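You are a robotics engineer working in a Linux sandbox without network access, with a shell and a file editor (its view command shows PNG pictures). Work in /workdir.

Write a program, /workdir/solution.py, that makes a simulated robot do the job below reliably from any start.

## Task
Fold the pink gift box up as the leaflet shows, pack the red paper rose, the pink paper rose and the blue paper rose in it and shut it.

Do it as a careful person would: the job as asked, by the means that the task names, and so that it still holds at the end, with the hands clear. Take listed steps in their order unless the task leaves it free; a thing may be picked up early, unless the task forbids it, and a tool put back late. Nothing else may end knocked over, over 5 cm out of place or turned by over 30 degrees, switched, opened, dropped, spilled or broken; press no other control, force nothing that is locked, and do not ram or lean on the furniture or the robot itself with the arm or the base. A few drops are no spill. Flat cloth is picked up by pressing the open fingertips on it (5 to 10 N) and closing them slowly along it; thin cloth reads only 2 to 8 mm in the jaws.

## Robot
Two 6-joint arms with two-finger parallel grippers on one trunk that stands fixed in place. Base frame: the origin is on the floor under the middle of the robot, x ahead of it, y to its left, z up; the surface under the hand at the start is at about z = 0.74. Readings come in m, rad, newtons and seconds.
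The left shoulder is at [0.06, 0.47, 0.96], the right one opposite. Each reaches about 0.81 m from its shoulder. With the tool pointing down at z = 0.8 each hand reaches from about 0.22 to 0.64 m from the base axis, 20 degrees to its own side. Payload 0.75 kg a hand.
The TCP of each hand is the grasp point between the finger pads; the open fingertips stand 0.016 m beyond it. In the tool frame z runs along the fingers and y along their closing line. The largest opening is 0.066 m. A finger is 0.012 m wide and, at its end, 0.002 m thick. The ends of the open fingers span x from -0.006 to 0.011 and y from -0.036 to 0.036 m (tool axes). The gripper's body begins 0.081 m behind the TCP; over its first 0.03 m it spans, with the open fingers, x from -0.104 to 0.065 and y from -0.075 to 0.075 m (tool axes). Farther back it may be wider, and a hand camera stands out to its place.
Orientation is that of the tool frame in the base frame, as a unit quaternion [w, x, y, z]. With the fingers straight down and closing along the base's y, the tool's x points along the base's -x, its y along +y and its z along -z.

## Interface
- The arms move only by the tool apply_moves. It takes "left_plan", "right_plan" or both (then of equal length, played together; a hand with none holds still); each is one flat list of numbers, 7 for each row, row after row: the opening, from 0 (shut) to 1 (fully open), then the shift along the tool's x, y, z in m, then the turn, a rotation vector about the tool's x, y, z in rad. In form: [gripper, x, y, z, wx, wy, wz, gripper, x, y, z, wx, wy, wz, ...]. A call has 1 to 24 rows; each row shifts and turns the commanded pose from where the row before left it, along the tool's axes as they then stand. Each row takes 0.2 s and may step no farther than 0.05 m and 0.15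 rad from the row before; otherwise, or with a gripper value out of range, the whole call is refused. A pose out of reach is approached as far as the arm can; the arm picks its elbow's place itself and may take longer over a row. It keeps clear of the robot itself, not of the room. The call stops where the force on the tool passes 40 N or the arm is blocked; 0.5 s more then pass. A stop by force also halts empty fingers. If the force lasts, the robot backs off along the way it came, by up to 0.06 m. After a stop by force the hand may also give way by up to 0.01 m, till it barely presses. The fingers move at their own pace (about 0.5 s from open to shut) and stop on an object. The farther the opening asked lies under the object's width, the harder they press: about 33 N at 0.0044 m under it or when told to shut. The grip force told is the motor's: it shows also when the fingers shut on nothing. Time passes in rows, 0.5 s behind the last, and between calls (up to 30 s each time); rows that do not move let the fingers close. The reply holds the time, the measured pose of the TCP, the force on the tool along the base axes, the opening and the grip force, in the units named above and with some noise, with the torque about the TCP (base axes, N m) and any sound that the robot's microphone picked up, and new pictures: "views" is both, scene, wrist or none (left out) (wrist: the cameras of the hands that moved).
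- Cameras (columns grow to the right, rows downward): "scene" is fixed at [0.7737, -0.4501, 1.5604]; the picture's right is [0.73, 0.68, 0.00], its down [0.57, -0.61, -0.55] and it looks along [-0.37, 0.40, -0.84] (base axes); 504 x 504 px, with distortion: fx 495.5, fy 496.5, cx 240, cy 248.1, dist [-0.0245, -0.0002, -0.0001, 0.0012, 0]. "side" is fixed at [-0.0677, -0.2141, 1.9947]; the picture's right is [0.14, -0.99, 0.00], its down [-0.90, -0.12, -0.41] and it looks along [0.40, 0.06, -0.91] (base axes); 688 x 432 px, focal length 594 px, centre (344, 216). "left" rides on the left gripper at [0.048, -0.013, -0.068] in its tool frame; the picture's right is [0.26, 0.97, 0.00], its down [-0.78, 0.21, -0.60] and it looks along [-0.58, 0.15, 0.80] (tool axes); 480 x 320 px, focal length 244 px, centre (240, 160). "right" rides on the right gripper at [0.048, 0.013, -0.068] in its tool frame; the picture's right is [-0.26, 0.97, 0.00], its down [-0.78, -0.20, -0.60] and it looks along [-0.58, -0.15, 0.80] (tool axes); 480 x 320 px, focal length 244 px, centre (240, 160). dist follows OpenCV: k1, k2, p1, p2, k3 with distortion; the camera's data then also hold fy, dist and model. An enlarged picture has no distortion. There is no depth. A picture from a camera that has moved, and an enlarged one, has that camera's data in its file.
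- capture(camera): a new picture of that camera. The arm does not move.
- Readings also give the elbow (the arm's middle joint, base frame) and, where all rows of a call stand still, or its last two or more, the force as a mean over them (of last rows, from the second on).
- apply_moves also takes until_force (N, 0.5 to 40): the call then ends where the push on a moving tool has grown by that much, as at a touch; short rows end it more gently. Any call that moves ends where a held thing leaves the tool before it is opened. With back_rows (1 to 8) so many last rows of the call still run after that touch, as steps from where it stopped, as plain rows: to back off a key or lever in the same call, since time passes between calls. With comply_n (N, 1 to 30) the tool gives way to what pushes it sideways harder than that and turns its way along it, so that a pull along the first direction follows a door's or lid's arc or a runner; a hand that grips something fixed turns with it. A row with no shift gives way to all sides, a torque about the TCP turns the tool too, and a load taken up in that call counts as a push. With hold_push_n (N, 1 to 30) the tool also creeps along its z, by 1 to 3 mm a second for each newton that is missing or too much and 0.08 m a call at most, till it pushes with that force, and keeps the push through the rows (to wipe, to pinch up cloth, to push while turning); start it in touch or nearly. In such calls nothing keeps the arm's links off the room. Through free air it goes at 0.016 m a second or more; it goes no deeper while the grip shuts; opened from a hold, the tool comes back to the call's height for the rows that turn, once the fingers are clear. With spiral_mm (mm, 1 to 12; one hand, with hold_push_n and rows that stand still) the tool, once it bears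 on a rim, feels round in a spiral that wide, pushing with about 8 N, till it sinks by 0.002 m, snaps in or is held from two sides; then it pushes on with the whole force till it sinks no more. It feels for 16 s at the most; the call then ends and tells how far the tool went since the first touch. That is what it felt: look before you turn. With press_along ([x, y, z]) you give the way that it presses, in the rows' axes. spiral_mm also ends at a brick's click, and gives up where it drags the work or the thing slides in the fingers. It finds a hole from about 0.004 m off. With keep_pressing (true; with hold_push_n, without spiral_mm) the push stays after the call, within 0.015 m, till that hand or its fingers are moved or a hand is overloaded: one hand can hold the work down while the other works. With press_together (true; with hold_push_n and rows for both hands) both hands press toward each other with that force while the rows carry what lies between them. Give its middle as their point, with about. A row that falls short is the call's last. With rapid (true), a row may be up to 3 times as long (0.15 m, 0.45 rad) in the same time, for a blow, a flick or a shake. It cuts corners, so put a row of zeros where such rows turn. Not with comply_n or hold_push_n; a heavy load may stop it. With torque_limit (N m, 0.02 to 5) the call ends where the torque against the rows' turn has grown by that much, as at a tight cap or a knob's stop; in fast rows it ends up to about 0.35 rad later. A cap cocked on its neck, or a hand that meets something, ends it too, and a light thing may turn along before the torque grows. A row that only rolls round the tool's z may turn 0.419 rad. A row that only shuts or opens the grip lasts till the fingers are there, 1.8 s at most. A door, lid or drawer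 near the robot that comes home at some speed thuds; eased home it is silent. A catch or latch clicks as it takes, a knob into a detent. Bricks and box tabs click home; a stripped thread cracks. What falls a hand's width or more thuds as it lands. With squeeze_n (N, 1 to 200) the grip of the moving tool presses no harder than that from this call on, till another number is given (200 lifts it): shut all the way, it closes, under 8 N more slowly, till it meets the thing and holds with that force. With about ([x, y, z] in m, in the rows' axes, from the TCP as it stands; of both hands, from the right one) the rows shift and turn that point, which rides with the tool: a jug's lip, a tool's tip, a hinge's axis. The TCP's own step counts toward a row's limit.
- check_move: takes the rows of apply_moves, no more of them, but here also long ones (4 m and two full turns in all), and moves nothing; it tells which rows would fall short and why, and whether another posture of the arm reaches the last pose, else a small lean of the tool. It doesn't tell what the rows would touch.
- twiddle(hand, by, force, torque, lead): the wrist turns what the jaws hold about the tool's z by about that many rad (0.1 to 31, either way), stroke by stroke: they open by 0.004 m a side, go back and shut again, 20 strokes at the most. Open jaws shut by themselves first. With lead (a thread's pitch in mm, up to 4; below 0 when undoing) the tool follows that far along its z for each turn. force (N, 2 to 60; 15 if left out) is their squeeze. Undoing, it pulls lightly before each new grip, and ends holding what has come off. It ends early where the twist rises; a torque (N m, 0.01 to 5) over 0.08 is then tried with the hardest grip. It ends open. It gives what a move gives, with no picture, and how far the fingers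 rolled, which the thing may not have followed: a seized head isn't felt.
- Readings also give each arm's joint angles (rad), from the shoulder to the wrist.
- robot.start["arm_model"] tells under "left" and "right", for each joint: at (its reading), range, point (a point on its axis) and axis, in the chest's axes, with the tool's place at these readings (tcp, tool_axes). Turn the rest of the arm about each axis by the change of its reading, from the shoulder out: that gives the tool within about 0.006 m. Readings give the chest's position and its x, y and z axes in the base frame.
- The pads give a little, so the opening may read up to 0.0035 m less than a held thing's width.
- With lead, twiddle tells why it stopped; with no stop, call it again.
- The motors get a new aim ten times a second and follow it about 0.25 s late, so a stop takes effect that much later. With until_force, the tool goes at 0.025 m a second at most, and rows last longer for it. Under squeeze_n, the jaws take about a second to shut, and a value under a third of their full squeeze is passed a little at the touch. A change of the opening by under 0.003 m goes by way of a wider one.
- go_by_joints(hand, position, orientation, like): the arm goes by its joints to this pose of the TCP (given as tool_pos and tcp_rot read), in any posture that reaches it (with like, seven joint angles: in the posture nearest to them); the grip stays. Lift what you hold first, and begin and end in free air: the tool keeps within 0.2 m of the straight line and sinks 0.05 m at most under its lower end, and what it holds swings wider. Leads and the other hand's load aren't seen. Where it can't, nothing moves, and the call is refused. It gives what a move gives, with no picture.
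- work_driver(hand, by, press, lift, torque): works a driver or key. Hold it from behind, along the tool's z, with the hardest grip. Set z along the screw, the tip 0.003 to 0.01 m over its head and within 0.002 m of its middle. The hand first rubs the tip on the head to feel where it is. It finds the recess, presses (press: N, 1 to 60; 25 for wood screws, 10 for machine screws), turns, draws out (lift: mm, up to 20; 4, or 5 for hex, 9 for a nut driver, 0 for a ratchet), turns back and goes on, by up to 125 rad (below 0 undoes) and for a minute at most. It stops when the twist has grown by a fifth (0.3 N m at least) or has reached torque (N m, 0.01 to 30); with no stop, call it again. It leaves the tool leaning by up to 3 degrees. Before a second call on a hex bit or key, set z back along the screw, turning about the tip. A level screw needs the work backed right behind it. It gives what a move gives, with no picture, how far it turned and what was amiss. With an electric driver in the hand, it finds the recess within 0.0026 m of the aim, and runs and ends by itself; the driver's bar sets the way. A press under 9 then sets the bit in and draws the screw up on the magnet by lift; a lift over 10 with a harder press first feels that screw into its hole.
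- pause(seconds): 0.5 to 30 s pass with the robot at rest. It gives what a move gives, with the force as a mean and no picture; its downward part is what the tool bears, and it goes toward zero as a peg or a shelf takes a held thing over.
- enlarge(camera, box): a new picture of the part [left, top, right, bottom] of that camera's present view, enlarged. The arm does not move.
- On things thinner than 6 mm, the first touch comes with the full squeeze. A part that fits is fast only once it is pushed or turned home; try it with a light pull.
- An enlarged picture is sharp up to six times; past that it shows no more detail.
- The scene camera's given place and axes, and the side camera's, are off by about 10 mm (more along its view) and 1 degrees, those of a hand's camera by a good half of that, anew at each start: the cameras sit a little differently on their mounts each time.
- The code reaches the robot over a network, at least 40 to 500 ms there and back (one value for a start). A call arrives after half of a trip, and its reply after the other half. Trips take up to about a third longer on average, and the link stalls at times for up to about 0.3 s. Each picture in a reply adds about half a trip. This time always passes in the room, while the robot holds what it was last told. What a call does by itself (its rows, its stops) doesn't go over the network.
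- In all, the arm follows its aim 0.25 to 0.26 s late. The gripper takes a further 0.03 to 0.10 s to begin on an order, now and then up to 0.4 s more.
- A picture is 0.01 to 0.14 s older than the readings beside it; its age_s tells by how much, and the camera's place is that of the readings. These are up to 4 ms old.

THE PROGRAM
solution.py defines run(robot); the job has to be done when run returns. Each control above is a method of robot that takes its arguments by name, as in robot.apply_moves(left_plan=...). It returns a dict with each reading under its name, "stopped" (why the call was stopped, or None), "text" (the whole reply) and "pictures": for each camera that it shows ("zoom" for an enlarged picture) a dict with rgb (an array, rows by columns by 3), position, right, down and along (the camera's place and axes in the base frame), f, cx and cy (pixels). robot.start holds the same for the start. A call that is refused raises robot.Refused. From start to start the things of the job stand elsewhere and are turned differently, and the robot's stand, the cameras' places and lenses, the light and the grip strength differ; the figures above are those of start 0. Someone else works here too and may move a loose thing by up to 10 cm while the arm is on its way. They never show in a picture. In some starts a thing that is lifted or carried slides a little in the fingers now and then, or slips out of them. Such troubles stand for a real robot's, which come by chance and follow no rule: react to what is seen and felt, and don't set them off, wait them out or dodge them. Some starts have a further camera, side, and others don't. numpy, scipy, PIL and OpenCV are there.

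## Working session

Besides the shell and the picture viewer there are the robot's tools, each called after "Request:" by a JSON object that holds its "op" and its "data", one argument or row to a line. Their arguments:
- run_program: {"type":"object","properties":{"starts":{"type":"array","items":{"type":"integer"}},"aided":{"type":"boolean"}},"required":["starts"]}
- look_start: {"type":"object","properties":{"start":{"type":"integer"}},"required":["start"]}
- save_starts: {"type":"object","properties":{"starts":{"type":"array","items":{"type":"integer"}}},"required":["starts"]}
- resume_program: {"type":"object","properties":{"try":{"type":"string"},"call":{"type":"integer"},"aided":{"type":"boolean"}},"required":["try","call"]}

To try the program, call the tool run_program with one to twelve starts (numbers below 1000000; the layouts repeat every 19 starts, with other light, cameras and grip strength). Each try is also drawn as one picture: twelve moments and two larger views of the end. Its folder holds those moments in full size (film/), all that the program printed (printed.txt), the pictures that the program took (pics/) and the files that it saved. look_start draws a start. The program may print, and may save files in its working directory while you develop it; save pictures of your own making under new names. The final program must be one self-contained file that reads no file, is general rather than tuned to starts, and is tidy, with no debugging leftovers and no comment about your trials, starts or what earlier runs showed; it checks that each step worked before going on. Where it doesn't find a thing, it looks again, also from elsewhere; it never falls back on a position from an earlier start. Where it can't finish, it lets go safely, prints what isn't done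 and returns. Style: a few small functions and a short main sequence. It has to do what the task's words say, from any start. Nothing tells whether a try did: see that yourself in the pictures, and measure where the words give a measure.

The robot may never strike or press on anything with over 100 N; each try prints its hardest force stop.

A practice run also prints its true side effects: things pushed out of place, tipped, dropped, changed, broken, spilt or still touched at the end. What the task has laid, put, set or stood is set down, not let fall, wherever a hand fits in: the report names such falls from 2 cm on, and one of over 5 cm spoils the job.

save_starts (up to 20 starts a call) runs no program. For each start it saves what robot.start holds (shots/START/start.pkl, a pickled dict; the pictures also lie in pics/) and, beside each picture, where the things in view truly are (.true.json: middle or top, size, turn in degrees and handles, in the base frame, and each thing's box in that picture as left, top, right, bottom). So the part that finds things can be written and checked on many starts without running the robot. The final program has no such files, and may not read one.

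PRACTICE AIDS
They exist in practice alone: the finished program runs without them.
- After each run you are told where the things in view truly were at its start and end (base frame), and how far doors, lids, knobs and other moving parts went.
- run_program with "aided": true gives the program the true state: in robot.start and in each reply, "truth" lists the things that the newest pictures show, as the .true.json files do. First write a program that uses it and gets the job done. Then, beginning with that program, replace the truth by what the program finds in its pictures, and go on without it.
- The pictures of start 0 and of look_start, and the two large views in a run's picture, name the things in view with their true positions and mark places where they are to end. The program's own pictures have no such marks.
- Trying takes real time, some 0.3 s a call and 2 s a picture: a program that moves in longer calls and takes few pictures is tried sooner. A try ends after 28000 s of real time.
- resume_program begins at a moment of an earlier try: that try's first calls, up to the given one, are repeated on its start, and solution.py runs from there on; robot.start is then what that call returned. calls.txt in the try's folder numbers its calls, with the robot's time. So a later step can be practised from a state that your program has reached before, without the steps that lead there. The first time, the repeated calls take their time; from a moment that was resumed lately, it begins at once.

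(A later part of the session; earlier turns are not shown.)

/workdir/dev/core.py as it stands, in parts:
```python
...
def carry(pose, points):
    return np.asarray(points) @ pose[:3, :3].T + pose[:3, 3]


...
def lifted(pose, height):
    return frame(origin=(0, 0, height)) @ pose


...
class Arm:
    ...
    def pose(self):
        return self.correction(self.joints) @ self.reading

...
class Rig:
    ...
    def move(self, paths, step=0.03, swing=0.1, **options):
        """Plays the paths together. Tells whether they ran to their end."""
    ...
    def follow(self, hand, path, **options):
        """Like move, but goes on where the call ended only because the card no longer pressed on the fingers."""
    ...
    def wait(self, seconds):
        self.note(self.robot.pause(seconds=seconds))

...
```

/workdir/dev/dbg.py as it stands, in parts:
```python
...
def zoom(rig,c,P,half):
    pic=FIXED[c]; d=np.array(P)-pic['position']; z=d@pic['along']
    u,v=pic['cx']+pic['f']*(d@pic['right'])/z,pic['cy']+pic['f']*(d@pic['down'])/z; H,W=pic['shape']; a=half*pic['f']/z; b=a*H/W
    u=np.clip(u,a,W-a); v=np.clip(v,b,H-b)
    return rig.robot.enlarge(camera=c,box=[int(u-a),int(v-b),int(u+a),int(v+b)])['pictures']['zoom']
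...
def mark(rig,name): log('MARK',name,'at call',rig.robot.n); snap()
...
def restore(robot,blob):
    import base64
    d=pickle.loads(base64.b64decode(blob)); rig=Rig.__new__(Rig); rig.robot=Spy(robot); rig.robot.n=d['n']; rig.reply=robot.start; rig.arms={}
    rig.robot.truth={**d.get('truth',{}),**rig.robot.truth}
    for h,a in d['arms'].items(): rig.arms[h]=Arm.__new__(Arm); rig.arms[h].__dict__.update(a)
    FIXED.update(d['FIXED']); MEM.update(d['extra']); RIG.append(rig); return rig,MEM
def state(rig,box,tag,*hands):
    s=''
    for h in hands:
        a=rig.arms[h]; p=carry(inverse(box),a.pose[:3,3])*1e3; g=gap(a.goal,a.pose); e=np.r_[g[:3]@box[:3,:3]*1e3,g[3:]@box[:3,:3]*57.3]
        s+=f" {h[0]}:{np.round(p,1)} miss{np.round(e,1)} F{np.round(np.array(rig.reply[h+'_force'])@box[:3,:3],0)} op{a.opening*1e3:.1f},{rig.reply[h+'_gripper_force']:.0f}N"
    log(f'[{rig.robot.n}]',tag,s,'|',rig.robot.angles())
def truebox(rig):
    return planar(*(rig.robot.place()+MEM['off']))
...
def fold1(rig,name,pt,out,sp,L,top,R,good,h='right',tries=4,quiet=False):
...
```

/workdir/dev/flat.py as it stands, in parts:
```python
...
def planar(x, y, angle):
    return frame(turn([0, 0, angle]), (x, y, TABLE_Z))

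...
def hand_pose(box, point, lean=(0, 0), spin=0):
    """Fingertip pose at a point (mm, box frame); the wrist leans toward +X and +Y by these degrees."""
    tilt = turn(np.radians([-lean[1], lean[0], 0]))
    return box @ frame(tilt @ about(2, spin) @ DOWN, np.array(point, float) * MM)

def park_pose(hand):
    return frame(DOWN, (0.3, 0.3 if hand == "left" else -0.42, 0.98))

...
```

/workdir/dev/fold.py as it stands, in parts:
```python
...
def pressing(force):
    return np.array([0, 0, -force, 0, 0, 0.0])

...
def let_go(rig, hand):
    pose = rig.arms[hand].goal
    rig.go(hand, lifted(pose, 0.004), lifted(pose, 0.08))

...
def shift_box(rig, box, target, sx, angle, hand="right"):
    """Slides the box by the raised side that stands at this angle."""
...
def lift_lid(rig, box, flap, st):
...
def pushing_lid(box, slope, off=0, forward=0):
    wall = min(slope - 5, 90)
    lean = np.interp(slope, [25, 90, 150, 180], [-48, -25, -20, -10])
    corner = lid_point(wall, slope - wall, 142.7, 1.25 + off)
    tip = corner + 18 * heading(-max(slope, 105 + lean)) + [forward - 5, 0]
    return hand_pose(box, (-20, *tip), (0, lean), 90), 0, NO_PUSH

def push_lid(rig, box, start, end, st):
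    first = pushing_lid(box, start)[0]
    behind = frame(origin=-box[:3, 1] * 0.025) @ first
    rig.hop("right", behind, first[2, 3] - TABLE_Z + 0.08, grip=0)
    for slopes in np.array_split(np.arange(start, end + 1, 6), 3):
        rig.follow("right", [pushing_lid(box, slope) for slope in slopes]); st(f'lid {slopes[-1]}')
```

View /workdir/tmp/leaf.png

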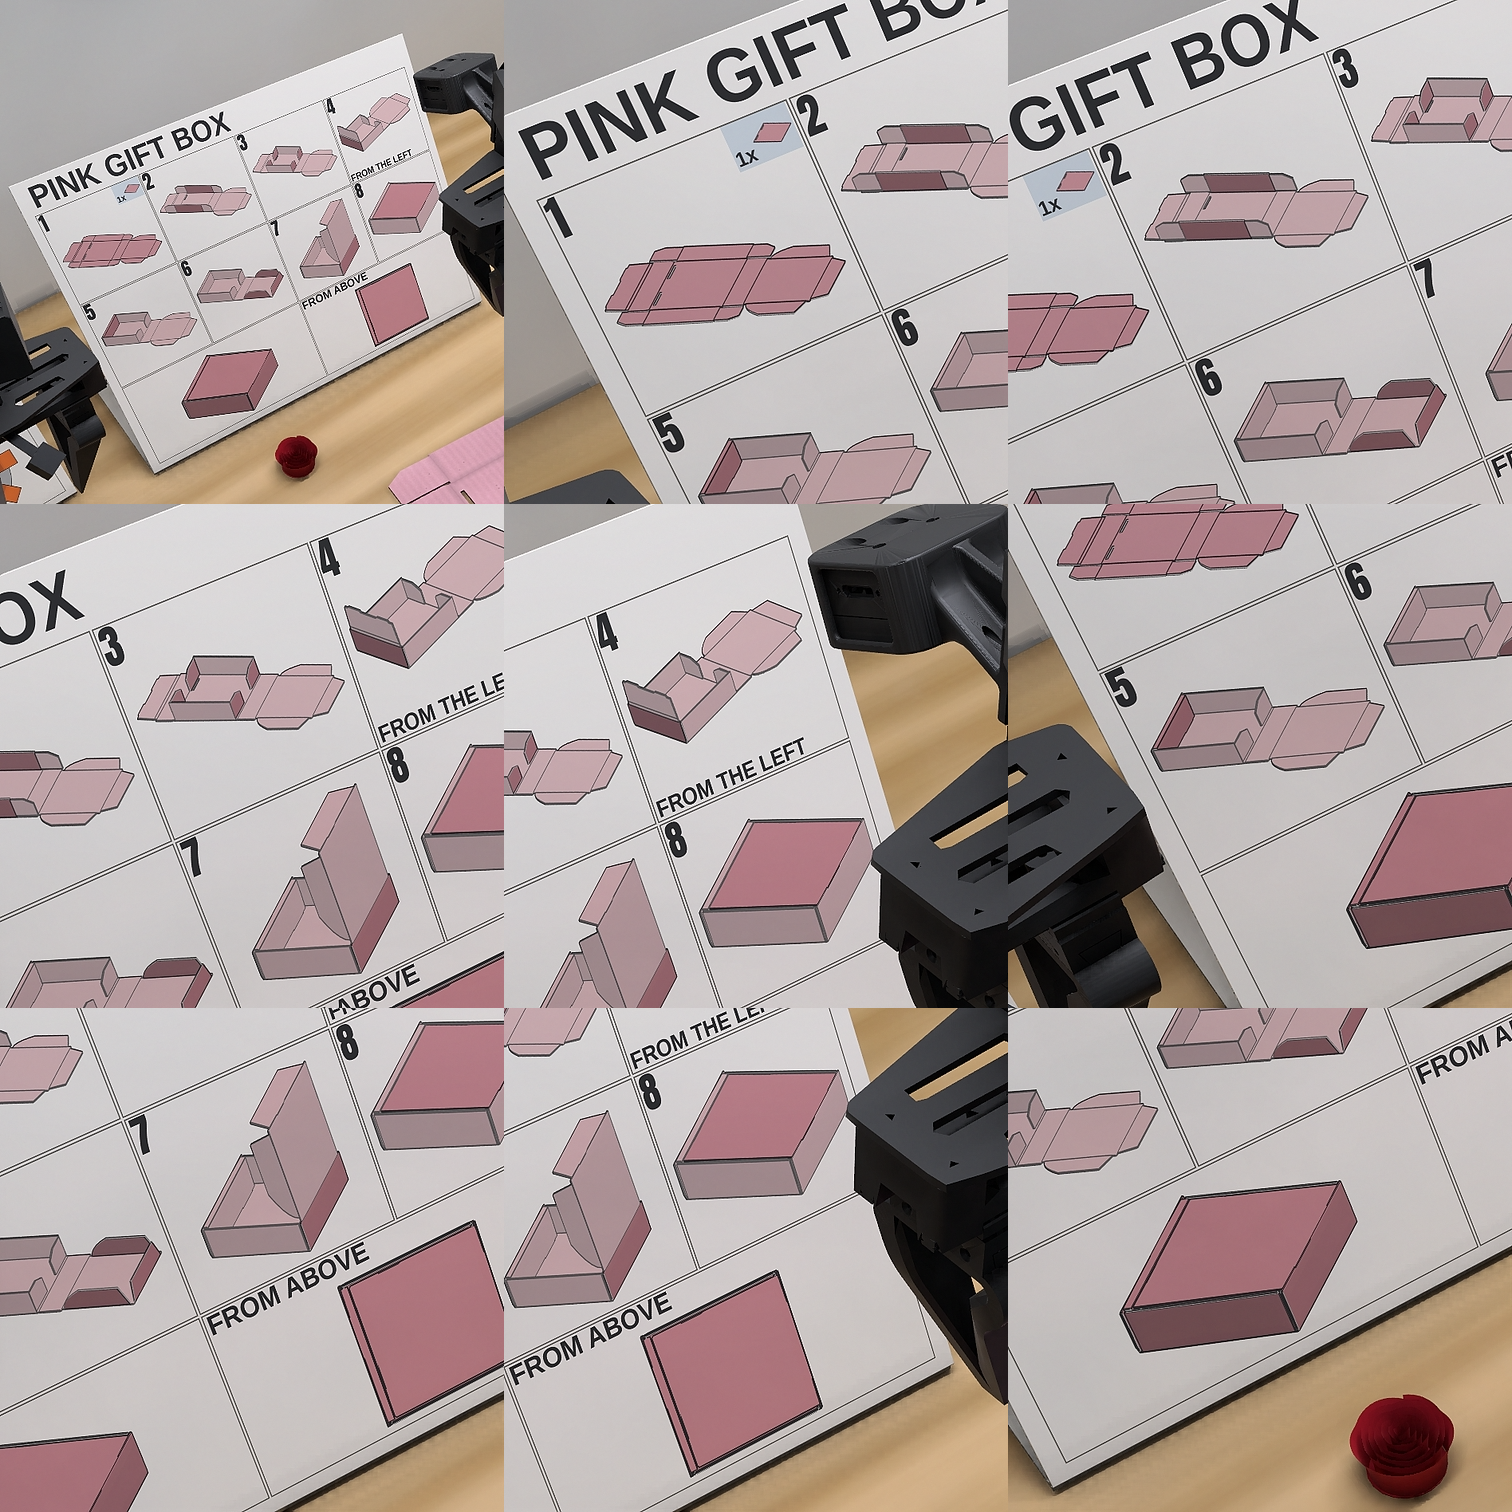

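```bash
cd /workdir && cat > dev/e21.py <<'EOF'
def run(robot):
    rig,ex=restore(robot,BLOB); T=rig.robot.truth
    rig.fly('right',lifted(rig.arms['right'].goal,.08))
    let_go(rig,'left') if rig.arms['left'].pose[2,3]<.8 else 0
    rig.hop('left',park_pose('left'))
    shift_box(rig,truebox(rig),planar(.385,-.025,0),1,89); state(rig,truebox(rig),'shift'); mark(rig,'shifted')
    fold1(rig,'left lid wing',(68,-203),0,90,34.4,105,38,50,'right',4,False); mark(rig,'w1')
    fold1(rig,'right lid wing',(-68,-203),180,-90,34.4,105,38,50,'right',4,False); mark(rig,'w2')
    fold1(rig,'lid flap',(0,-262.7),-90,90,34.2,170,40,96,'right',5,True); mark(rig,'flap')
EOF
cat dev/flat.py dev/e18.py; tail -22 runs/049_start1/log.txt | cut -c1-200; cat mk.sh
```

```text
CARD = 2.5 * MM
_half=[(22,166.9),(23.3,169.6),(55,169.6),(56.6,166.9),(66,166.9),(69,120),(74.7,120),(74.7,128.6),(102.7,128.6),(112.6,108.7),(112.6,73.8),(114.7,73.8),(114.7,-73.8),(112.8,-73.8),(112.8,-103.5),(102.6,-123.3),(75,-123.3),(68,-122),(68,-126),(74,-127.2),(84.3,-134.7),(94,-147.2),(102.4,-164.6),(102.4,-242.3),(68.3,-255.5),(67.5,-262.8),(62,-263),(50.5,-296.9)]
OUTLINE = np.array(_half+[(-x,y) for x,y in _half[::-1]])*MM

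def outline_edges():
    points, along = [], []
    for a, b in zip(OUTLINE, np.roll(OUTLINE, -1, 0)):
        length = np.linalg.norm(b - a)
        if length > 0.009:
            count = max(1, int((length - 0.004) / 0.005))
            for share in (np.arange(count) + 0.5) / count:
                points.append([*(a + unit(b - a) * (0.002 + share * (length - 0.004))), CARD])
                along.append([*unit(b - a), 0])
    points, along = np.array(points), np.array(along)
    return points, along, points + np.cross(along, [0, 0, 1]) * 0.002

def planar(x, y, angle):
    return frame(turn([0, 0, angle]), (x, y, TABLE_Z))

def outline_seen(view, box, reach):
    points, along, inside = outline_edges()
    pixels, normals = view.normals(carry(box, points), along @ box[:3, :3].T, carry(box, inside))
    found, strength = find_steps(view.pinkness, pixels, normals, reach, view.blocked)
    good = (strength > 30) & (carry(inverse(view.pose) @ box, points)[:, 2] > 0.02)
    return points[good], found[good], normals[good]

def measure_camera(view, box):
    """The camera's pose in the frame of the flat blank, with weights; None if it does not show it."""
    start = view.place()

    def measure(x, reach):
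        view.pose = start @ twist(x)
        points, found, normals = outline_seen(view, box, reach)
        return lambda x: view.misses(carry(box, points), found, normals, start @ twist(x))
    x, information, misses = fit_edges(measure, 6, np.repeat([0.06, 0.02], 3), (40, 25, 16, 10, 6, 3, 2))
    log('view', len(misses), np.median(misses), x)
    if len(misses) < 50 or np.percentile(misses, 75) > 0.5:
        return None
    return inverse(box) @ start @ twist(x), whitener(information, np.repeat([0.002, 0.0006], 3))

def untwist(pose):
    return np.r_[turn_vector(pose[:3, :3]), pose[:3, 3]]

def calibrate_arms(rig, views, place):
    """Fits both arms' errors and the blank's place (x, y, angle) to hand pictures of the blank."""
    spread = np.tile(np.repeat([0.01, 0.02, 0.06, 0.005, 0.003, 0.005, 0.004], [3, 2, 1, 3, 3, 3, 3]), 2)
    mounts = [measure_mount([view for view in views if view.arm.name == hand]) for hand in HANDS]
    for hand, (mount, _) in zip(HANDS, mounts):
        rig.arms[hand].errors[12:] = mount
    seen = [(view, measure_camera(view, planar(*place))) for view in views]

    def misses(x):
        errors = dict(zip(HANDS, x[:36].reshape(2, 18)))
        parts = [weights @ untwist(inverse(planar(*x[36:]) @ camera) @ view.place(errors[view.arm.name]))
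                 for view, (camera, weights) in (pair for pair in seen if pair[1])]
        parts += [weights @ (errors[hand][12:] - mount) for hand, (mount, weights) in zip(HANDS, mounts)]
        return np.concatenate(parts + [x[:36] / spread])
    fit = least_squares(misses, np.r_[np.zeros(36), place], loss="soft_l1", f_scale=2.5, x_scale=0.01)
    for hand, errors in zip(HANDS, fit.x[:36].reshape(2, 18)):
        rig.arms[hand].correct(errors)
    return fit.x[36:], fit.fun.std(), np.abs(fit.fun).max()


def hand_pose(box, point, lean=(0, 0), spin=0):
    """Fingertip pose at a point (mm, box frame); the wrist leans toward +X and +Y by these degrees."""
    tilt = turn(np.radians([-lean[1], lean[0], 0]))
    return box @ frame(tilt @ about(2, spin) @ DOWN, np.array(point, float) * MM)

def park_pose(hand):
    return frame(DOWN, (0.3, 0.3 if hand == "left" else -0.42, 0.98))

def viewing_pose(arm, box, point, distance, lean, spin):
    """Pose from which the hand camera sees a point (mm, box frame) just above the fingertips."""
    pose = hand_pose(box, point, lean, spin)
    spot = carry(arm.camera, unit([0, -0.3, 1]) * distance * MM)
    return pose @ frame(origin=-spot)

def calibrate(rig, place):
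    box = planar(*place)
    views = []
    rig.move({hand: [(park_pose(hand), 1.0, NO_PUSH)] for hand in HANDS})
    for hand, s in (("left", 1), ("right", -1)):
        own = []
        arm = rig.arms[hand]
        y0 = 30 if hand == "left" else -90
        for point, d, lean, spin in (((0, y0+s*30, 0), 330, (0, s * 20), 0), ((0, y0, 0), 260, (0, s * 20), -s * 90), ((0, y0 + s * 40, 0), 200, (0, s * 35), -s * 60),
                                  ((0, y0, 0), 240, (-10, s * 25), -s * 150), ((0, y0, 0), 220, (10, s * 35), -s * 20), ((0, y0+s*30, 0), 260, (-20, s * 40), s * 50), ((0, y0+s*50, 0), 240, (-10, s*10), s * 20)):
            try:
                rig.go(hand, viewing_pose(arm, box, point, d, lean, spin), grip=1, step=0.03, swing=0.1)
            except Failed as e:
                log(e); continue
            own.append(rig.look(hand))
        views += own
        rig.go(hand, park_pose(hand))
    pickle.dump([(v.picture,v.arm.name,v.joints,v.opening) for v in views],open('views.pkl','wb'))
    out = calibrate_arms(rig, views, place)
    log(out, [rig.arms[h].errors for h in HANDS])
    return out[0]
def run(robot):
    rig,ex=restore(robot,BLOB)
    box=truebox(rig)
    def st(t):
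        state(rig,box,t,'right' if 'press' in t else 'left')
    def closing(opening, height, force=0):
        return *front_stance(box, np.array([78+(max(0,9-opening))/-2, height]), 3, opening, 1, 1)[:2], pressing(force)
    rig.follow("left", [closing(7.7,17,4)]); st('light')
    def at(height):
        return hand_pose(box, (-50, 70, height), (-12, -15), -90)
    rig.go("right", hand_pose(box, (0, -30, 70), (0, -30), -90), hand_pose(box, (-50, -10, 70), (-12, -15), -90))
    rig.fly("right", at(70))
    rig.fly("right", at(55))
    rig.go("right", at(47))
    for force in (18, 26, 31, 36, 40, 44):
        rig.go("right", at(45), push=pressing(force)); rig.wait(1.5); st(f'press {force}')
        if rig.arms['right'].load[2]>31: break
    rig.wait(3); st('press on'); st('left')
    zoom(rig,'scene',carry(box,[0,.07,.05]),0.14)
    rig.go("right", at(48), at(70), hand_pose(box, (-50, -40, 80), (-12, -15), -90))
    pose = rig.arms["left"].pose
    rig.go("left", pose, grip=0.6); st('open')
    rig.go("left", lifted(pose, 0.06)); st('done')
    zoom(rig,'scene',carry(box,[0,.07,.05]),0.14)
[300] light  l:[37.1 73.6 18.8] miss[-0.9  0.1  1.6  0.  -0.1 -0.4] F[ 2. -2.  1.] op9.4,7N | Ls=88.6 Rs=91.9 LF=90.0 LB=87.0 RB=87.0 fw=90.6 wt=57.9 iw=120.2 box=[0.326, -0.041, 0.741],-179.0,0
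[306] press 18  r:[-49.7  71.   47.7] miss[ 0.3  1.   2.7  0.4 -0.3 -0.3] F[-1. -2. 15.] op0.1,26N | Ls=88.7 Rs=91.9 LF=90.0 LB=87.0 RB=87.0 fw=90.6 wt=60.8 iw=118.6 bw=-0.8 box=[0.325, -0.042, 0.743]
[308] press 26  r:[-49.8  70.7  47. ] miss[ 0.2  0.7  2.   0.4 -0.3 -0.3] F[ 0.  2. 23.] op0.1,26N | Ls=88.7 Rs=91.9 LF=89.6 LB=87.0 RB=87.0 fw=90.0 wt=69.1 iw=110.9 bw=-0.8 box=[0.325, -0.042, 0.743]
   call 310 SOUND ['heard: click, click']
[310] press 31  r:[-49.6  70.   45.9] miss[ 0.4 -0.   0.9  0.3 -0.  -0.3] F[-0. -2. 25.] op0.1,26N | Ls=88.7 Rs=91.8 LF=89.6 LB=87.0 RB=86.9 fw=89.6 wt=81.3 iw=99.2 box=[0.325, -0.042, 0.742],-179.0,0
[312] press 36  r:[-49.7  69.8  45.7] miss[ 0.3 -0.2  0.7  0.2 -0.1 -0.3] F[ 0. -1. 28.] op0.1,26N | Ls=88.7 Rs=91.8 LF=89.6 LB=87.0 RB=86.9 fw=89.6 wt=83.2 iw=97.3 box=[0.325, -0.042, 0.742],-179.0,0
   call 313 ["right hand out of reach, approached as far as the arm can: row 1 (row 1: the arm would meet the robot's body; short by 0.006 m and 0.017 rad)"]
[314] press 40  r:[-49.6  69.7  45.4] miss[ 0.  -0.1 -0.2 -0.  -0.  -0. ] F[ 0.  1. 28.] op0.1,26N | Ls=88.9 Rs=91.8 LF=89.6 LB=87.0 RB=86.9 fw=89.6 wt=86.0 iw=94.6 box=[0.325, -0.042, 0.742],-179.0,0
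   call 315 ["right hand out of reach, approached as far as the arm can: row 1 (row 1: the arm would meet the robot's body; short by 0.012 m and 0.035 rad)"]
[316] press 44  r:[-49.8  69.8  44.8] miss[ 0.  -0.1 -0.3  0.   0.   0. ] F[-0.  0. 29.] op0.1,26N | Ls=89.0 Rs=91.8 LF=89.6 LB=87.0 RB=86.9 fw=89.6 wt=88.9 iw=91.7 box=[0.325, -0.041, 0.742],-179.0,0
[317] press on  r:[-49.9  69.7  44.6] miss[-0.1 -0.1 -0.5  0.   0.  -0. ] F[-0. -0. 28.] op0.1,26N | Ls=89.2 Rs=91.8 LF=89.6 LB=87.0 RB=86.9 fw=89.6 wt=91.3 iw=89.3 box=[0.325, -0.041, 0.742],-179.0,0
[317] left  l:[36.  74.3 17.3] miss[-2.   0.8  0.1  0.1 -0.1 -0.5] F[ 1.  0. -0.] op9.2,7N | 
[320] open  l:[34.6 75.8 15.7] miss[-1.5  1.4 -1.5  0.3  0.1 -0.3] F[ 5. -5. -2.] op39.4,0N | Ls=89.4 Rs=91.5 LF=89.5 LB=87.0 RB=86.9 fw=89.3 wt=89.6 iw=89.5 box=[0.327, -0.042, 0.741],-178.0,0
[321] done  l:[34.1 76.4 70.5] miss[-2.   2.1 -6.6  0.5  0.3 -0.6] F[ 1. -1. -3.] op39.4,0N | Ls=89.4 Rs=91.5 LF=89.5 LB=87.0 RB=86.9 fw=89.3 wt=89.6 iw=89.5 box=[0.327, -0.042, 0.741],-178.0,0
#!/bin/bash
# mk.sh experiment [state.pkl | run-number call]
cd /workdir; cat $(cat dev/PARTS) dev/dbg.py dev/$1.py > solution.py
if [ -n "$3" ]; then python3 - <<P
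import pickle,glob
f=open(glob.glob('runs/$2_*/snaps.pkl')[0],'rb'); got=None
try:
    while True:
        d=pickle.load(f)
        if d['n']==$3: got=d
except EOFError: pass
assert got; pickle.dump(got,open('tmp/state.pkl','wb'))
P
echo "BLOB='$(base64 -w0 tmp/state.pkl)'" >> solution.py
elif [ -n "$2" ]; then echo "BLOB='$(base64 -w0 $2)'" >> solution.py; fi
python3 -c "import ast;ast.parse(open('solution.py').read())"
```

```bash
cd /workdir && for r in 050 051 052; do echo == $r; grep -E "MARK|angle|top" runs/${r}_start1/log.txt | cut -c1-150; done; ls runs/052_start1; tail -8 runs/051_start1/solution.py 2>/dev/null | cut -c1-250 | grep -v BLOB=
```

```text
== 050
   call 328 STOPPED stopped in row 2 (right hand): the force on the tool passed its limit at 40 N (the readings are from after the stop); the commande
MARK shifted at call 331
== 051
MARK shifted at call 332
[338] top [39. 49. 74.] reach 28.6 [-27.9   3.3] [ 8.3 31.4] miss [-4. -3. -1.] 0.8 F [ 3.  2. 19.] op 45.8 0N a= [28.8] [0.353, -0.032] 179.0
[345] top [ 33.  14. 160.] reach 35.9 [4.7 9.1] [24.3 22.3] miss [ 8. -4.  9.] -1.2 F [ 8. -0. 28.] op 23.7 31N a= [48.5] [0.33, -0.031] 176.0
[358] top [ 33.  14. 160.] reach 35.8 [-26.4   3.1] [-15.2  10.1] miss [-1. -8. -0.] 0.7 F [ 5.  1. 18.] op 13.2 0N a= [147.4] [0.324, -0.03] 175.0
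[366] top [ 20.  23. 160.] reach 46.0 [-44.9   2.7] [-23.7  10.1] miss [-6. -8. -1.] 0.7 F [ 2.  2. 20.] op 22.4 0N a= [160.8] [0.32, -0.032] 174.0
MARK w1 at call 368
[375] top [39. 50. 80.] reach 33.0 [-27.   68.9] [38.9 66. ] miss [ 1.  1. 58.] 0.6 F [0. 1. 2.] op 66.0 0N a= [0.2] [0.317, -0.033] 174.0
[382] top [39. 50. 80.] reach 33.0 [-26.1  69.3] [39.8 65.7] miss [ 1.  5. 53.] 1.2 F [-2.  0.  3.] op 66.0 0N a= [0.2] [0.317, -0.033] 174.0
[389] top [39. 50. 80.] reach 33.0 [-26.1  65.1] [39.8 61.3] miss [ 1.  7. 49.] 1.2 F [1. 1. 0.] op 66.0 0N a= [0.2] [0.317, -0.033] 174.0
[396] top [39. 50. 80.] reach 33.0 [-26.6  61.9] [39.3 58.1] miss [ 1.  7. 46.] 1.2 F [-1. -1.  2.] op 66.0 0N a= [0.2] [0.317, -0.033] 174.0
[403] top [39. 50. 80.] reach 32.7 [-29.6  49.6] [36.  46.7] miss [-2.  9. 42.] 1.2 F [1. 2. 2.] op 65.7 0N a= [0.2] [0.317, -0.033] 174.0
MARK w2 at call 405
[411] top [41. 44. 69.] reach 20.8 [-23.5  -7.3] [ 7.8 20.6] miss [  3.  -3. -11.] -0.4 F [ 4. -2.  2.] op 41.9 0N a= [0.8] [0.317, -0.033] 174.0
[418] top [41. 45. 69.] reach 21.5 [-14.4  -5.4] [15.5 21.6] miss [  6.  -3. -10.] -1.4 F [ 8. -3. 10.] op 40.3 0N a= [0.8] [0.318, -0.026] 174.0
[425] top [40. 45. 69.] reach 21.7 [-19.8  -2.7] [10.3 24. ] miss [ 9. -3. -7.] -1.1 F [ 8. -6. 13.] op 40.2 0N a= [0.8] [0.322, -0.023] 174.0
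   call 432 STOPPED stopped in row 14 (right hand): the held thing left the tool; the commanded pose is now the measured one
[432] top [42. 45. 75.] reach 24.7 [-0.4  0.4] [30.1 29.8] miss [0. 0. 0.] 0.0 F [-1.  0. 11.] op 42.4 0N a= [35.0] [0.327, 0.001] 174.0
[441] top [ 20.  11. 170.] reach 36.0 [-28.   -0.3] [-14.8   4.6] miss [ 7. -4. -3.] -0.6 F [ 3. -1. 27.] op 14.1 13N a= [156.6] [0.331, 0.007] 174.0
MARK flap at call 443
== 052
MARK shifted at call 332
   angle 0.1
[341] top [38. 49. 74.] reach 28.8 [-29.6   2.8] [ 6.8 30.9] miss [-3. -4. -2.] 0.8 F [ 6.  3. 16.] op 46.0 0N a= [30.8] [0.376, -0.022] 180.0
   angle 30.8
   call 351 STOPPED stopped in row 15 (right hand): the force on the tool passed its limit at 40 N (the readings are from after the stop); the command
[351] top [ 37.  12. 160.] reach 33.6 [-18.2   3.6] [ 9.1 25.1] miss [0. 0. 0.] 0.0 F [0. 0. 1.] op 34.7 1N a= [82.6] [0.372, -0.021] 178.0
   angle 43.1
[362] top [ 27.  17. 160.] reach 39.1 [-23.6   2.8] [-9.3 10.1] miss [ 3. -6. -1.] 0.3 F [ 6.  1. 18.] op 16.1 0N a= [139.1] [0.358, -0.018] 173.0
   angle 81.3
[373] top [ 20.  23. 160.] reach 46.0 [-44.    2.6] [-22.9  10.3] miss [ 0. -1. -1.] -0.1 F [ 1.  2. 18.] op 22.4 0N a= [159.9] [0.353, -0.019] 173.0
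MARK w1 at call 375
   angle 0.4
[385] top [40. 47. 74.] reach 26.8 [-17.7   3.1] [16.6 32.3] miss [ 6.  9. -1.] -0.5 F [5. 5. 6.] op 45.1 0N a= [0.4] [0.353, -0.016] 173.0
   angle 0.5
[395] top [39. 49. 77.] reach 30.5 [-31.    3.4] [ 4.8 32.6] miss [ 1.  1. -1.] -0.5 F [ 3.  4. 20.] op 46.2 0N a= [0.2] [0.353, -0.015] 173.0
   angle 0.6
[405] top [39. 49. 77.] reach 29.6 [-30.1   3.2] [ 4.7 32.3] miss [ 2.  1. -1.] -0.5 F [ 3.  5. 19.] op 45.3 0N a= [0.2] [0.351, -0.013] 173.0
   angle 0.5
[415] top [39. 47. 68.] reach 24.0 [-25.3   5.2] [ 9.8 33.3] miss [1. 5. 1.] -0.1 F [5. 3. 2.] op 45.0 0N a= [0.5] [0.351, -0.013] 173.0
MARK w2 at call 417
   angle 0.4
[426] top [41. 47. 78.] reach 27.5 [-26.6   3.6] [ 5.2 32.3] miss [ 2. -1. -1.] -0.8 F [ 2. -2. 20.] op 42.9 0N a= [11.1] [0.353, -0.014] 173.0
   angle 11.1
[437] top [ 31.  11. 161.] reach 28.8 [-22.1   3.3] [-11.8   9.7] miss [ 6. -0.  0.] -0.5 F [ 6. -2. 37.] op 12.1 0N a= [148.1] [0.353, -0.013] 174.0
   call 439 STOPPED stopped in row 2 (right hand): the force on the tool passed its limit at 45 N (the readings are from after the stop); the commande
   angle 123.4
MARK flap at call 442
calls.txt
film
film.png
log.txt
pics
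printed.txt
snaps.pkl
solution.py
    rig,ex=restore(robot,BLOB)
    rig.hop('left',park_pose('left')); rig.fly('right',lifted(rig.arms['right'].goal,.05))
    shift_box(rig,truebox(rig),planar(.355,-.035,0),1,89); state(rig,truebox(rig),'shift'); mark(rig,'shifted')
    fold1(rig,'left lid wing',(68,-203),0,90,34.4,160,38,90,'right',5,True); mark(rig,'w1')
    fold1(rig,'right lid wing',(-68,-203),180,90,34.4,160,38,90,'right',5,True); mark(rig,'w2')
    fold1(rig,'lid flap',(0,-262.7),-90,90,34.2,170,40,96,'right',5,True); mark(rig,'flap')
    zoom(rig,'scene',carry(truebox(rig),[0,-.1,.02]),0.25)
```

```bash
cd /workdir && cat > dev/e21.py <<'EOF'
def run(robot):
    rig,ex=restore(robot,BLOB); T=rig.robot.truth
    rig.hop('left',park_pose('left')); rig.fly('right',lifted(rig.arms['right'].goal,.05))
    shift_box(rig,truebox(rig),planar(.385,-.025,0),1,89); state(rig,truebox(rig),'shift'); mark(rig,'shifted')
    fold1(rig,'left lid wing',(68,-203),0,90,34.4,105,38,50,'right',4,False); mark(rig,'w1')
    fold1(rig,'right lid wing',(-68,-203),180,-90,34.4,105,38,50,'right',4,False); mark(rig,'w2')
    fold1(rig,'lid flap',(0,-262.7),-90,90,34.2,170,40,96,'right',5,True); mark(rig,'flap')
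EOF
./mk.sh e21 049 321 && python3 dry.py 1 | tail -3
```

```text
dry ok
```

Request:
{"op": "resume_program", "data": {
  "try": "049_start1",
  "call": 321,
  "aided": true
}}

```text
start 1: the program ran to its end; ended at 856 s after 157 calls; force stops 1, the hardest at 42 N; side effects: none; picture: runs/055_start1/film.png
truly, at the start (base frame, m): pink gift box middle [0.354, -0.061, 0.741], turned 171.0 degrees; paper rose middle [0.533, 0.154, 0.753], turned -14.0 degrees; pink gift box inside top [0.354, -0.063, 0.743], turned 171.0 degrees; paper rose middle [0.345, 0.172, 0.754], turned 61.0 degrees; paper rose middle [0.631, 0.075, 0.754], turned 99.0 degrees; glue applicator middle [0.52, 0.275, 0.804], turned -90.0 degrees; fringed pompom middle [0.39, 0.3, 0.751], turned 90.0 degrees; pink gift box inner wall middle [0.378, 0.084, 0.741], turned to 0.0 degrees (shut 90.0, open 0.0); pink gift box wall top middle [0.374, 0.06, 0.741], turned to 0.0 degrees (shut 90.0, open 0.0); pink gift box back wall middle [0.338, -0.158, 0.741], turned to -0.0 degrees (shut 90.0, open 0.0); pink gift box right back ear middle [0.247, -0.143, 0.741], turned to 0.0 degrees (shut 90.0, open 0.0); pink gift box front wall middle [0.37, 0.036, 0.741], turned to -0.0 degrees (shut 90.0, open 0.0); pink gift box right front ear middle [0.278, 0.052, 0.741], turned to -0.0 degrees (shut 90.0, open 0.0); pink gift box right side middle [0.262, -0.047, 0.741], turned to -0.0 degrees (shut 90.0, open 0.0); pink gift box left back ear middle [0.43, -0.173, 0.741], turned to 0.0 degrees (shut 90.0, open 0.0); pink gift box lid middle [0.324, -0.25, 0.741], turned to 0.0 degrees (shut 90.0, open 0.0)
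truly, at the end (base frame, m): pink gift box middle [0.385, 0.017, 0.742], turned 179.0 degrees; paper rose middle [0.533, 0.154, 0.753], turned -14.0 degrees; pink gift box inside top [0.385, 0.015, 0.743], turned 179.0 degrees; paper rose middle [0.441, 0.219, 0.754], turned 61.0 degrees; paper rose middle [0.631, 0.075, 0.754], turned 99.0 degrees; pink gift box lid flap middle [0.379, -0.243, 0.758], turned to 101.1 degrees (shut 90.0, open 0.0); pink gift box right lid wing middle [0.305, -0.176, 0.755], turned to 57.5 degrees (shut 90.0, open 0.0); pink gift box lid middle [0.381, -0.175, 0.741], turned to 0.0 degrees (shut 90.0, open 0.0); pink gift box left lid wing middle [0.458, -0.179, 0.754], turned to 50.9 degrees (shut 90.0, open 0.0); pink gift box back wall middle [0.383, -0.082, 0.742], turned to -0.1 degrees (shut 90.0, open 0.0); pink gift box right back ear middle [0.337, -0.057, 0.762], turned to 86.4 degrees (shut 90.0, open 0.0); pink gift box left back ear middle [0.431, -0.059, 0.763], turned to 86.5 degrees (shut 90.0, open 0.0); fringed pompom middle [0.39, 0.3, 0.751], turned 90.0 degrees; glue applicator middle [0.52, 0.275, 0.804], turned -90.0 degrees; pink gift box right side middle [0.315, 0.018, 0.763], turned to 91.4 degrees (shut 90.0, open 0.0); pink gift box wall top middle [0.387, 0.09, 0.785], turned to 89.3 degrees (shut 90.0, open 0.0)
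truly, parts that move: pink gift box inner wall turns from 90 (shut) to 0 (open) degrees: 0 at the start, 0 to 89.7 on the way, 89.7 at the end; pink gift box wall top turns from 90 (shut) to 0 (open) degrees: 0 at the start, 0 to 89.6 on the way, 89.3 at the end; pink gift box back wall turns from 90 (shut) to 0 (open) degrees: -0 at the start, -0.4 to 0.3 on the way, -0.1 at the end; pink gift box right back ear turns from 90 (shut) to 0 (open) degrees: 0 at the start, 0 to 86.9 on the way, 86.4 at the end; pink gift box front wall turns from 90 (shut) to 0 (open) degrees: -0 at the start, -0 to 89.3 on the way, 89.3 at the end; pink gift box right front ear turns from 90 (shut) to 0 (open) degrees: -0 at the start, -0 to -0 on the way, -0 at the end; pink gift box right side turns from 90 (shut) to 0 (open) degrees: -0 at the start, -0 to 91.5 on the way, 91.4 at the end; pink gift box left back ear turns from 90 (shut) to 0 (open) degrees: 0 at the start, 0 to 87 on the way, 86.5 at the end
```

```bash
cd /workdir && cut -c1-170 runs/055_start1/log.txt
```

```text
[332] shift  | Ls=89.3 Rs=91.5 LB=86.9 RB=86.9 fw=89.3 wt=89.5 iw=89.5 box=[0.378, -0.017, 0.741],179.0,0
MARK shifted at call 332
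   angle 0.1
[341] press [-28.7   3.3] [35.7 -0.2] miss [-2. -3.  1.] 0.5 F [-5. -3. 24.] op 64.5 0N a= [0.1] [0.378, -0.017] 179.0
[342] close -2.6 [-22.7   1.8] [34.7 -0.7] miss [ 2. -3. -0.] -0.0 F [ 3.  0. 20.] op 57.5 0N a= [0.4] [0.378, -0.017] 179.0
[343] close -2.0 [-22.6   1.6] [34.4 -0. ] miss [ 4. -3. -1.] -0.4 F [ 9.  5. 17.] op 57.0 12N a= [1.9] [0.378, -0.017] 179.0
[344] close -1.9 [-22.8   1.6] [34.2  0.4] miss [ 4. -3. -1.] -0.7 F [11.  5. 18.] op 57.0 12N a= [2.7] [0.378, -0.017] 179.0
[345] close -1.2 [-22.9   1.8] [33.9  1.2] miss [ 4. -3. -0.] -0.6 F [11.  6. 20.] op 56.8 13N a= [3.4] [0.378, -0.017] 179.0
[346] close -0.4 [-22.8   2. ] [34.   2.1] miss [ 3. -4. -0.] -0.5 F [11.  6. 18.] op 56.8 12N a= [4.7] [0.377, -0.018] 179.0
[347] top [39. 47. 69.] reach 24.4 [-21.9   3. ] [12.1 29.1] miss [-1. -5. -2.] 1.3 F [ 6.  2. 15.] op 42.9 0N a= [27.2] [0.376, -0.019] 178.0
[349] off [-20.5  50.6] [44.9 49.6] miss [-1.  2. -2.] 0.9 F [-5. -4.  1.] op 65.4 0N a= [27.2] [0.374, -0.018] 178.0
   angle 27.2
[358] press [-31.7   1.8] [33.9  0.5] miss [-0. -1. -1.] 0.0 F [ 0.  1. 19.] op 65.6 1N a= [27.2] [0.374, -0.018] 178.0
[359] close -1.1 [-31.5   1.6] [29.   0.3] miss [-0. -1. -1.] 0.2 F [ 3.  3. 19.] op 60.5 2N a= [27.4] [0.374, -0.018] 178.0
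[360] top [ 38.  38. 105.] reach 33.2 [-26.    3.1] [ 3.8 26.1] miss [ 1. -6. -0.] 0.4 F [ 4.  3. 13.] op 37.6 0N a= [93.7] [0.372, -0.02] 177.0
[362] off [-26.1  50.7] [39.9 49.8] miss [-2.  1. -2.] 0.8 F [-5. -3.  1.] op 66.1 0N a= [51.3] [0.37, -0.02] 177.0
   angle 51.3
MARK w1 at call 367
   angle 0.3
[376] press [-25.9   1.8] [40.  -1.2] miss [ 1.  1. -1.] 0.0 F [ 1.  3. 20.] op 65.9 0N a= [0.3] [0.37, -0.02] 177.0
[377] close -2.6 [-25.    2.4] [33.5 -0.2] miss [3. 2. 0.] 0.0 F [ 4.  4. 19.] op 58.6 4N a= [0.4] [0.368, -0.02] 177.0
[378] close -2.0 [-25.3   2.4] [33.4  0.6] miss [4. 2. 0.] -0.2 F [ 4.  4. 19.] op 58.7 13N a= [1.7] [0.368, -0.02] 177.0
[379] close -1.9 [-25.2   2.4] [33.5  0.7] miss [4. 2. 0.] -0.2 F [ 3.  3. 19.] op 58.7 12N a= [1.9] [0.368, -0.02] 177.0
[380] close -1.2 [-25.2   2.7] [33.5  1.7] miss [4. 2. 0.] -0.3 F [ 3.  1. 19.] op 58.7 12N a= [3.2] [0.368, -0.02] 177.0
[381] close -0.4 [-25.2   2.7] [33.3  2.4] miss [4. 2. 0.] -0.2 F [ 2.  0. 18.] op 58.5 12N a= [4.4] [0.368, -0.02] 177.0
[382] top [39. 48. 72.] reach 26.1 [-25.3   3.1] [10.5 33.4] miss [ 5.  2. -0.] -1.0 F [ 8.  5. 24.] op 46.9 0N a= [4.3] [0.367, -0.02] 177.0
[384] off [-31.1  51.8] [34.2 51.7] miss [-3. -5. -1.] 0.1 F [-5. -3. -2.] op 65.3 0N a= [4.3] [0.369, -0.018] 177.0
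   angle 4.3
[393] press [-25.8   2.2] [40.  -0.2] miss [2. 1. 0.] -0.5 F [ 0.  1. 16.] op 65.9 1N a= [4.3] [0.369, -0.018] 177.0
[394] close -2.6 [-24.5   2.5] [34.1  0.4] miss [3. 1. 0.] -0.5 F [ 0.  1. 15.] op 58.6 3N a= [4.3] [0.368, -0.018] 177.0
[395] close -2.0 [-24.7   2.6] [33.8  1.1] miss [4. 1. 0.] -0.6 F [ 1.  1. 17.] op 58.5 13N a= [5.5] [0.368, -0.018] 177.0
[396] close -1.9 [-24.7   2.7] [33.8  1.3] miss [3. 1. 1.] -0.6 F [-0. -1. 16.] op 58.5 12N a= [5.8] [0.368, -0.018] 177.0
[397] close -1.2 [-24.8   2.4] [33.5  1.7] miss [3. 1. 0.] -0.5 F [ 1. -2. 15.] op 58.3 13N a= [6.9] [0.368, -0.018] 177.0
[398] close -0.4 [-24.8   2.5] [33.5  2.6] miss [3. 2. 0.] -0.6 F [-0. -0. 16.] op 58.3 12N a= [8.3] [0.368, -0.018] 177.0
[399] top [38. 46. 75.] reach 26.2 [-19.5   3.1] [12.9 30.3] miss [ 8.  2. -1.] -1.7 F [ 5.  3. 20.] op 42.3 0N a= [31.0] [0.367, -0.018] 177.0
[401] off [-27.  53.] [38.9 53.6] miss [-1. -5.  1.] -0.5 F [-4. -4. -2.] op 65.9 0N a= [31.0] [0.37, -0.017] 177.0
   angle 31.0
[410] press [-30.6   2.3] [35.4  1.2] miss [ 1.  2. -0.] -0.2 F [ 3.  6. 21.] op 66.0 0N a= [31.0] [0.371, -0.016] 177.0
[411] close -1.1 [-29.7   2.4] [30.9  1.3] miss [2. 2. 0.] -0.1 F [ 3.  4. 20.] op 60.6 0N a= [31.0] [0.371, -0.016] 177.0
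   call 412 STOPPED stopped in row 14 (right hand): the held thing left the tool; the commanded pose is now the measured one
[413] top [ 38.  39. 105.] reach 34.4 [-13.8   2.9] [16.6 26.5] miss [ 5.  1. -1.] 0.1 F [ 8.  4. 33.] op 38.5 0N a= [68.0] [0.374, -0.012] -180.0
[415] off [-16.4  52. ] [49.1 51.8] miss [-1. -1. -1.] 0.2 F [-4. -4. -2.] op 65.6 0N a= [40.1] [0.377, -0.011] -180.0
   angle 40.1
[424] press [-36.2   2.6] [29.4  1.5] miss [0. 1. 0.] -0.1 F [ 1.  1. 23.] op 65.7 0N a= [40.1] [0.377, -0.011] -180.0
[425] close -1.1 [-35.8   2.4] [25.9  1.3] miss [ 1.  1. -0.] -0.1 F [ 3.  4. 23.] op 61.7 0N a= [40.1] [0.377, -0.011] -180.0
[426] top [ 38.  42. 105.] reach 37.8 [-35.4   3.2] [-4.1 28. ] miss [ 2.  1. -1.] -0.4 F [ 5.  4. 25.] op 39.9 0N a= [104.2] [0.376, -0.011] -180.0
[428] off [-36.1  51.1] [29.4 51.1] miss [ 1. -1. -1.] -0.1 F [-4. -4. -2.] op 65.5 0N a= [57.7] [0.376, -0.011] -180.0
MARK w2 at call 428
   angle 0.5
   call 443 STOPPED stopped in row 14 (right hand): the held thing left the tool; the commanded pose is now the measured one
[444] top [41. 46. 75.] reach 25.6 [0.6 3. ] [30.8 29.2] miss [10. -1. -3.] 0.1 F [10. -3. 28.] op 40.0 0N a= [25.0] [0.381, 0.005] 179.0
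[446] off [-4.  52.7] [62.2 52.4] miss [0. 0. 0.] 0.2 F [-3.  5. -4.] op 66.2 0N a= [24.0] [0.384, 0.012] 179.0
   angle 24.0
[458] top [ 28.  10. 167.] reach 32.5 [-26.7   2.6] [-16.6   8. ] miss [ 6. -2. -0.] -0.3 F [ 3. -2. 33.] op 11.4 7N a= [157.9] [0.384, 0.011] 179.0
   call 460 STOPPED stopped in row 4 (right hand): the force on the tool passed its limit at 42 N (the readings are from after the stop); the commanded pose is now the me
[460] off [-26.8   3.6] [ 8.3 22.1] miss [0. 0. 0.] 0.0 F [ 3. -3.  0.] op 39.6 0N a= [93.7] [0.386, 0.014] 179.0
   angle 93.5
[471] top [ 11.  21. 170.] reach 46.0 [-42.9   2.3] [-22.9   6.3] miss [ 5. -2. -0.] -0.3 F [-1.  3. 27.] op 20.4 0N a= [169.3] [0.386, 0.012] 179.0
[473] off [-43.9  52.5] [22.2 52.7] miss [-0. -1.  0.] -0.1 F [-4.  5. -3.] op 66.1 0N a= [101.1] [0.385, 0.017] 179.0
   angle 101.1
MARK flap at call 478
```

```bash
cd /workdir && cat > dev/e22.py <<'EOF'
def run(robot):
    rig,ex=restore(robot,BLOB); T=rig.robot.truth
    box=truebox(rig)
    def st(t):
        zoom(rig,'scene',carry(box,[0,-.04,.07]),0.16); rig.wait(.5); state(rig,box,t,'right')
    def at(h): return hand_pose(box,(45,74,h),(0,35),90)
    rig.hop('left',at(70),.09,grip=0); rig.fly('left',at(53)); rig.move({'left':[(at(47),0,NO_PUSH),(at(47),0,pressing(20))]}); state(rig,box,'hold','left'); mark(rig,'top held')
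    lift_lid(rig,box,101,lambda t:0); mark(rig,'lifted')
    push_lid(rig,box,14,60,lambda t:0); st('60'); mark(rig,'60')
    for slopes in ((70,80),(90,),(97,),(104,),(111,),(118,),(126,),(134,),(142,150)):
        rig.follow('right',[pushing_lid(box,s) for s in slopes]); st(f'lid {slopes[-1]}')
EOF
./mk.sh e22 055 478 && python3 dry.py 1 | tail -3
```

```text
dry ok
```

Request:
{"op": "resume_program", "data": {
  "try": "055_start1",
  "call": 478,
  "aided": true
}}

```text
start 1: the program ran to its end; ended at 914 s after 47 calls; force stops 3, the hardest at 48 N; side effects: gift front is still touched; gift roll is still touched; picture: runs/056_start1/film.png
truly, at the start (base frame, m): pink gift box middle [0.354, -0.061, 0.741], turned 171.0 degrees; paper rose middle [0.533, 0.154, 0.753], turned -14.0 degrees; pink gift box inside top [0.354, -0.063, 0.743], turned 171.0 degrees; paper rose middle [0.345, 0.172, 0.754], turned 61.0 degrees; paper rose middle [0.631, 0.075, 0.754], turned 99.0 degrees; glue applicator middle [0.52, 0.275, 0.804], turned -90.0 degrees; fringed pompom middle [0.39, 0.3, 0.751], turned 90.0 degrees; pink gift box inner wall middle [0.378, 0.084, 0.741], turned to 0.0 degrees (shut 90.0, open 0.0); pink gift box wall top middle [0.374, 0.06, 0.741], turned to 0.0 degrees (shut 90.0, open 0.0); pink gift box back wall middle [0.338, -0.158, 0.741], turned to -0.0 degrees (shut 90.0, open 0.0); pink gift box right back ear middle [0.247, -0.143, 0.741], turned to 0.0 degrees (shut 90.0, open 0.0); pink gift box front wall middle [0.37, 0.036, 0.741], turned to -0.0 degrees (shut 90.0, open 0.0); pink gift box right front ear middle [0.278, 0.052, 0.741], turned to -0.0 degrees (shut 90.0, open 0.0); pink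 gift box right side middle [0.262, -0.047, 0.741], turned to -0.0 degrees (shut 90.0, open 0.0); pink gift box left back ear middle [0.43, -0.173, 0.741], turned to 0.0 degrees (shut 90.0, open 0.0); pink gift box lid middle [0.324, -0.25, 0.741], turned to 0.0 degrees (shut 90.0, open 0.0)
truly, at the end (base frame, m): pink gift box middle [0.378, 0.02, 0.741], turned 178.0 degrees; paper rose middle [0.533, 0.154, 0.753], turned -14.0 degrees; pink gift box inside top [0.378, 0.018, 0.743], turned 178.0 degrees; paper rose middle [0.441, 0.219, 0.754], turned 61.0 degrees; paper rose middle [0.631, 0.075, 0.754], turned 99.0 degrees; pink gift box wall top middle [0.38, 0.093, 0.785], turned to 89.2 degrees (shut 90.0, open 0.0); pink gift box inner wall middle [0.38, 0.09, 0.763], turned to 89.8 degrees (shut 90.0, open 0.0); pink gift box front wall middle [0.381, 0.097, 0.763], turned to 89.7 degrees (shut 90.0, open 0.0); pink gift box right front ear middle [0.337, 0.095, 0.762], turned to 89.6 degrees (shut 90.0, open 0.0); pink gift box right side middle [0.307, 0.023, 0.763], turned to 91.4 degrees (shut 90.0, open 0.0); pink gift box left side middle [0.449, 0.017, 0.763], turned to 89.2 degrees (shut 90.0, open 0.0); pink gift box right back ear middle [0.328, -0.053, 0.762], turned to 86.5 degrees (shut 90.0, open 0.0); pink gift box left back ear middle [0.422, -0.056, 0.763], turned to 86.6 degrees (shut 90.0, open 0.0); pink gift box back wall middle [0.374, -0.078, 0.742], turned to -0.0 degrees (shut 90.0, open 0.0); glue applicator middle [0.52, 0.275, 0.804], turned -90.0 degrees; fringed pompom middle [0.39, 0.3, 0.751], turned 90.0 degrees
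truly, parts that move: pink gift box inner wall turns from 90 (shut) to 0 (open) degrees: 0 at the start, 0 to 89.8 on the way, 89.8 at the end; pink gift box wall top turns from 90 (shut) to 0 (open) degrees: 0 at the start, 0 to 89.6 on the way, 89.2 at the end; pink gift box back wall turns from 90 (shut) to 0 (open) degrees: -0 at the start, -0.3 to 0.2 on the way, -0 at the end; pink gift box right back ear turns from 90 (shut) to 0 (open) degrees: 0 at the start, 0 to 86.9 on the way, 86.5 at the end; pink gift box front wall turns from 90 (shut) to 0 (open) degrees: -0 at the start, -0 to 90.1 on the way, 89.7 at the end; pink gift box right front ear turns from 90 (shut) to 0 (open) degrees: -0 at the start, -0 to 89.6 on the way, 89.6 at the end; pink gift box right side turns from 90 (shut) to 0 (open) degrees: -0 at the start, -0 to 91.5 on the way, 91.4 at the end; pink gift box left back ear turns from 90 (shut) to 0 (open) degrees: 0 at the start, 0 to 87 on the way, 86.6 at the end
```

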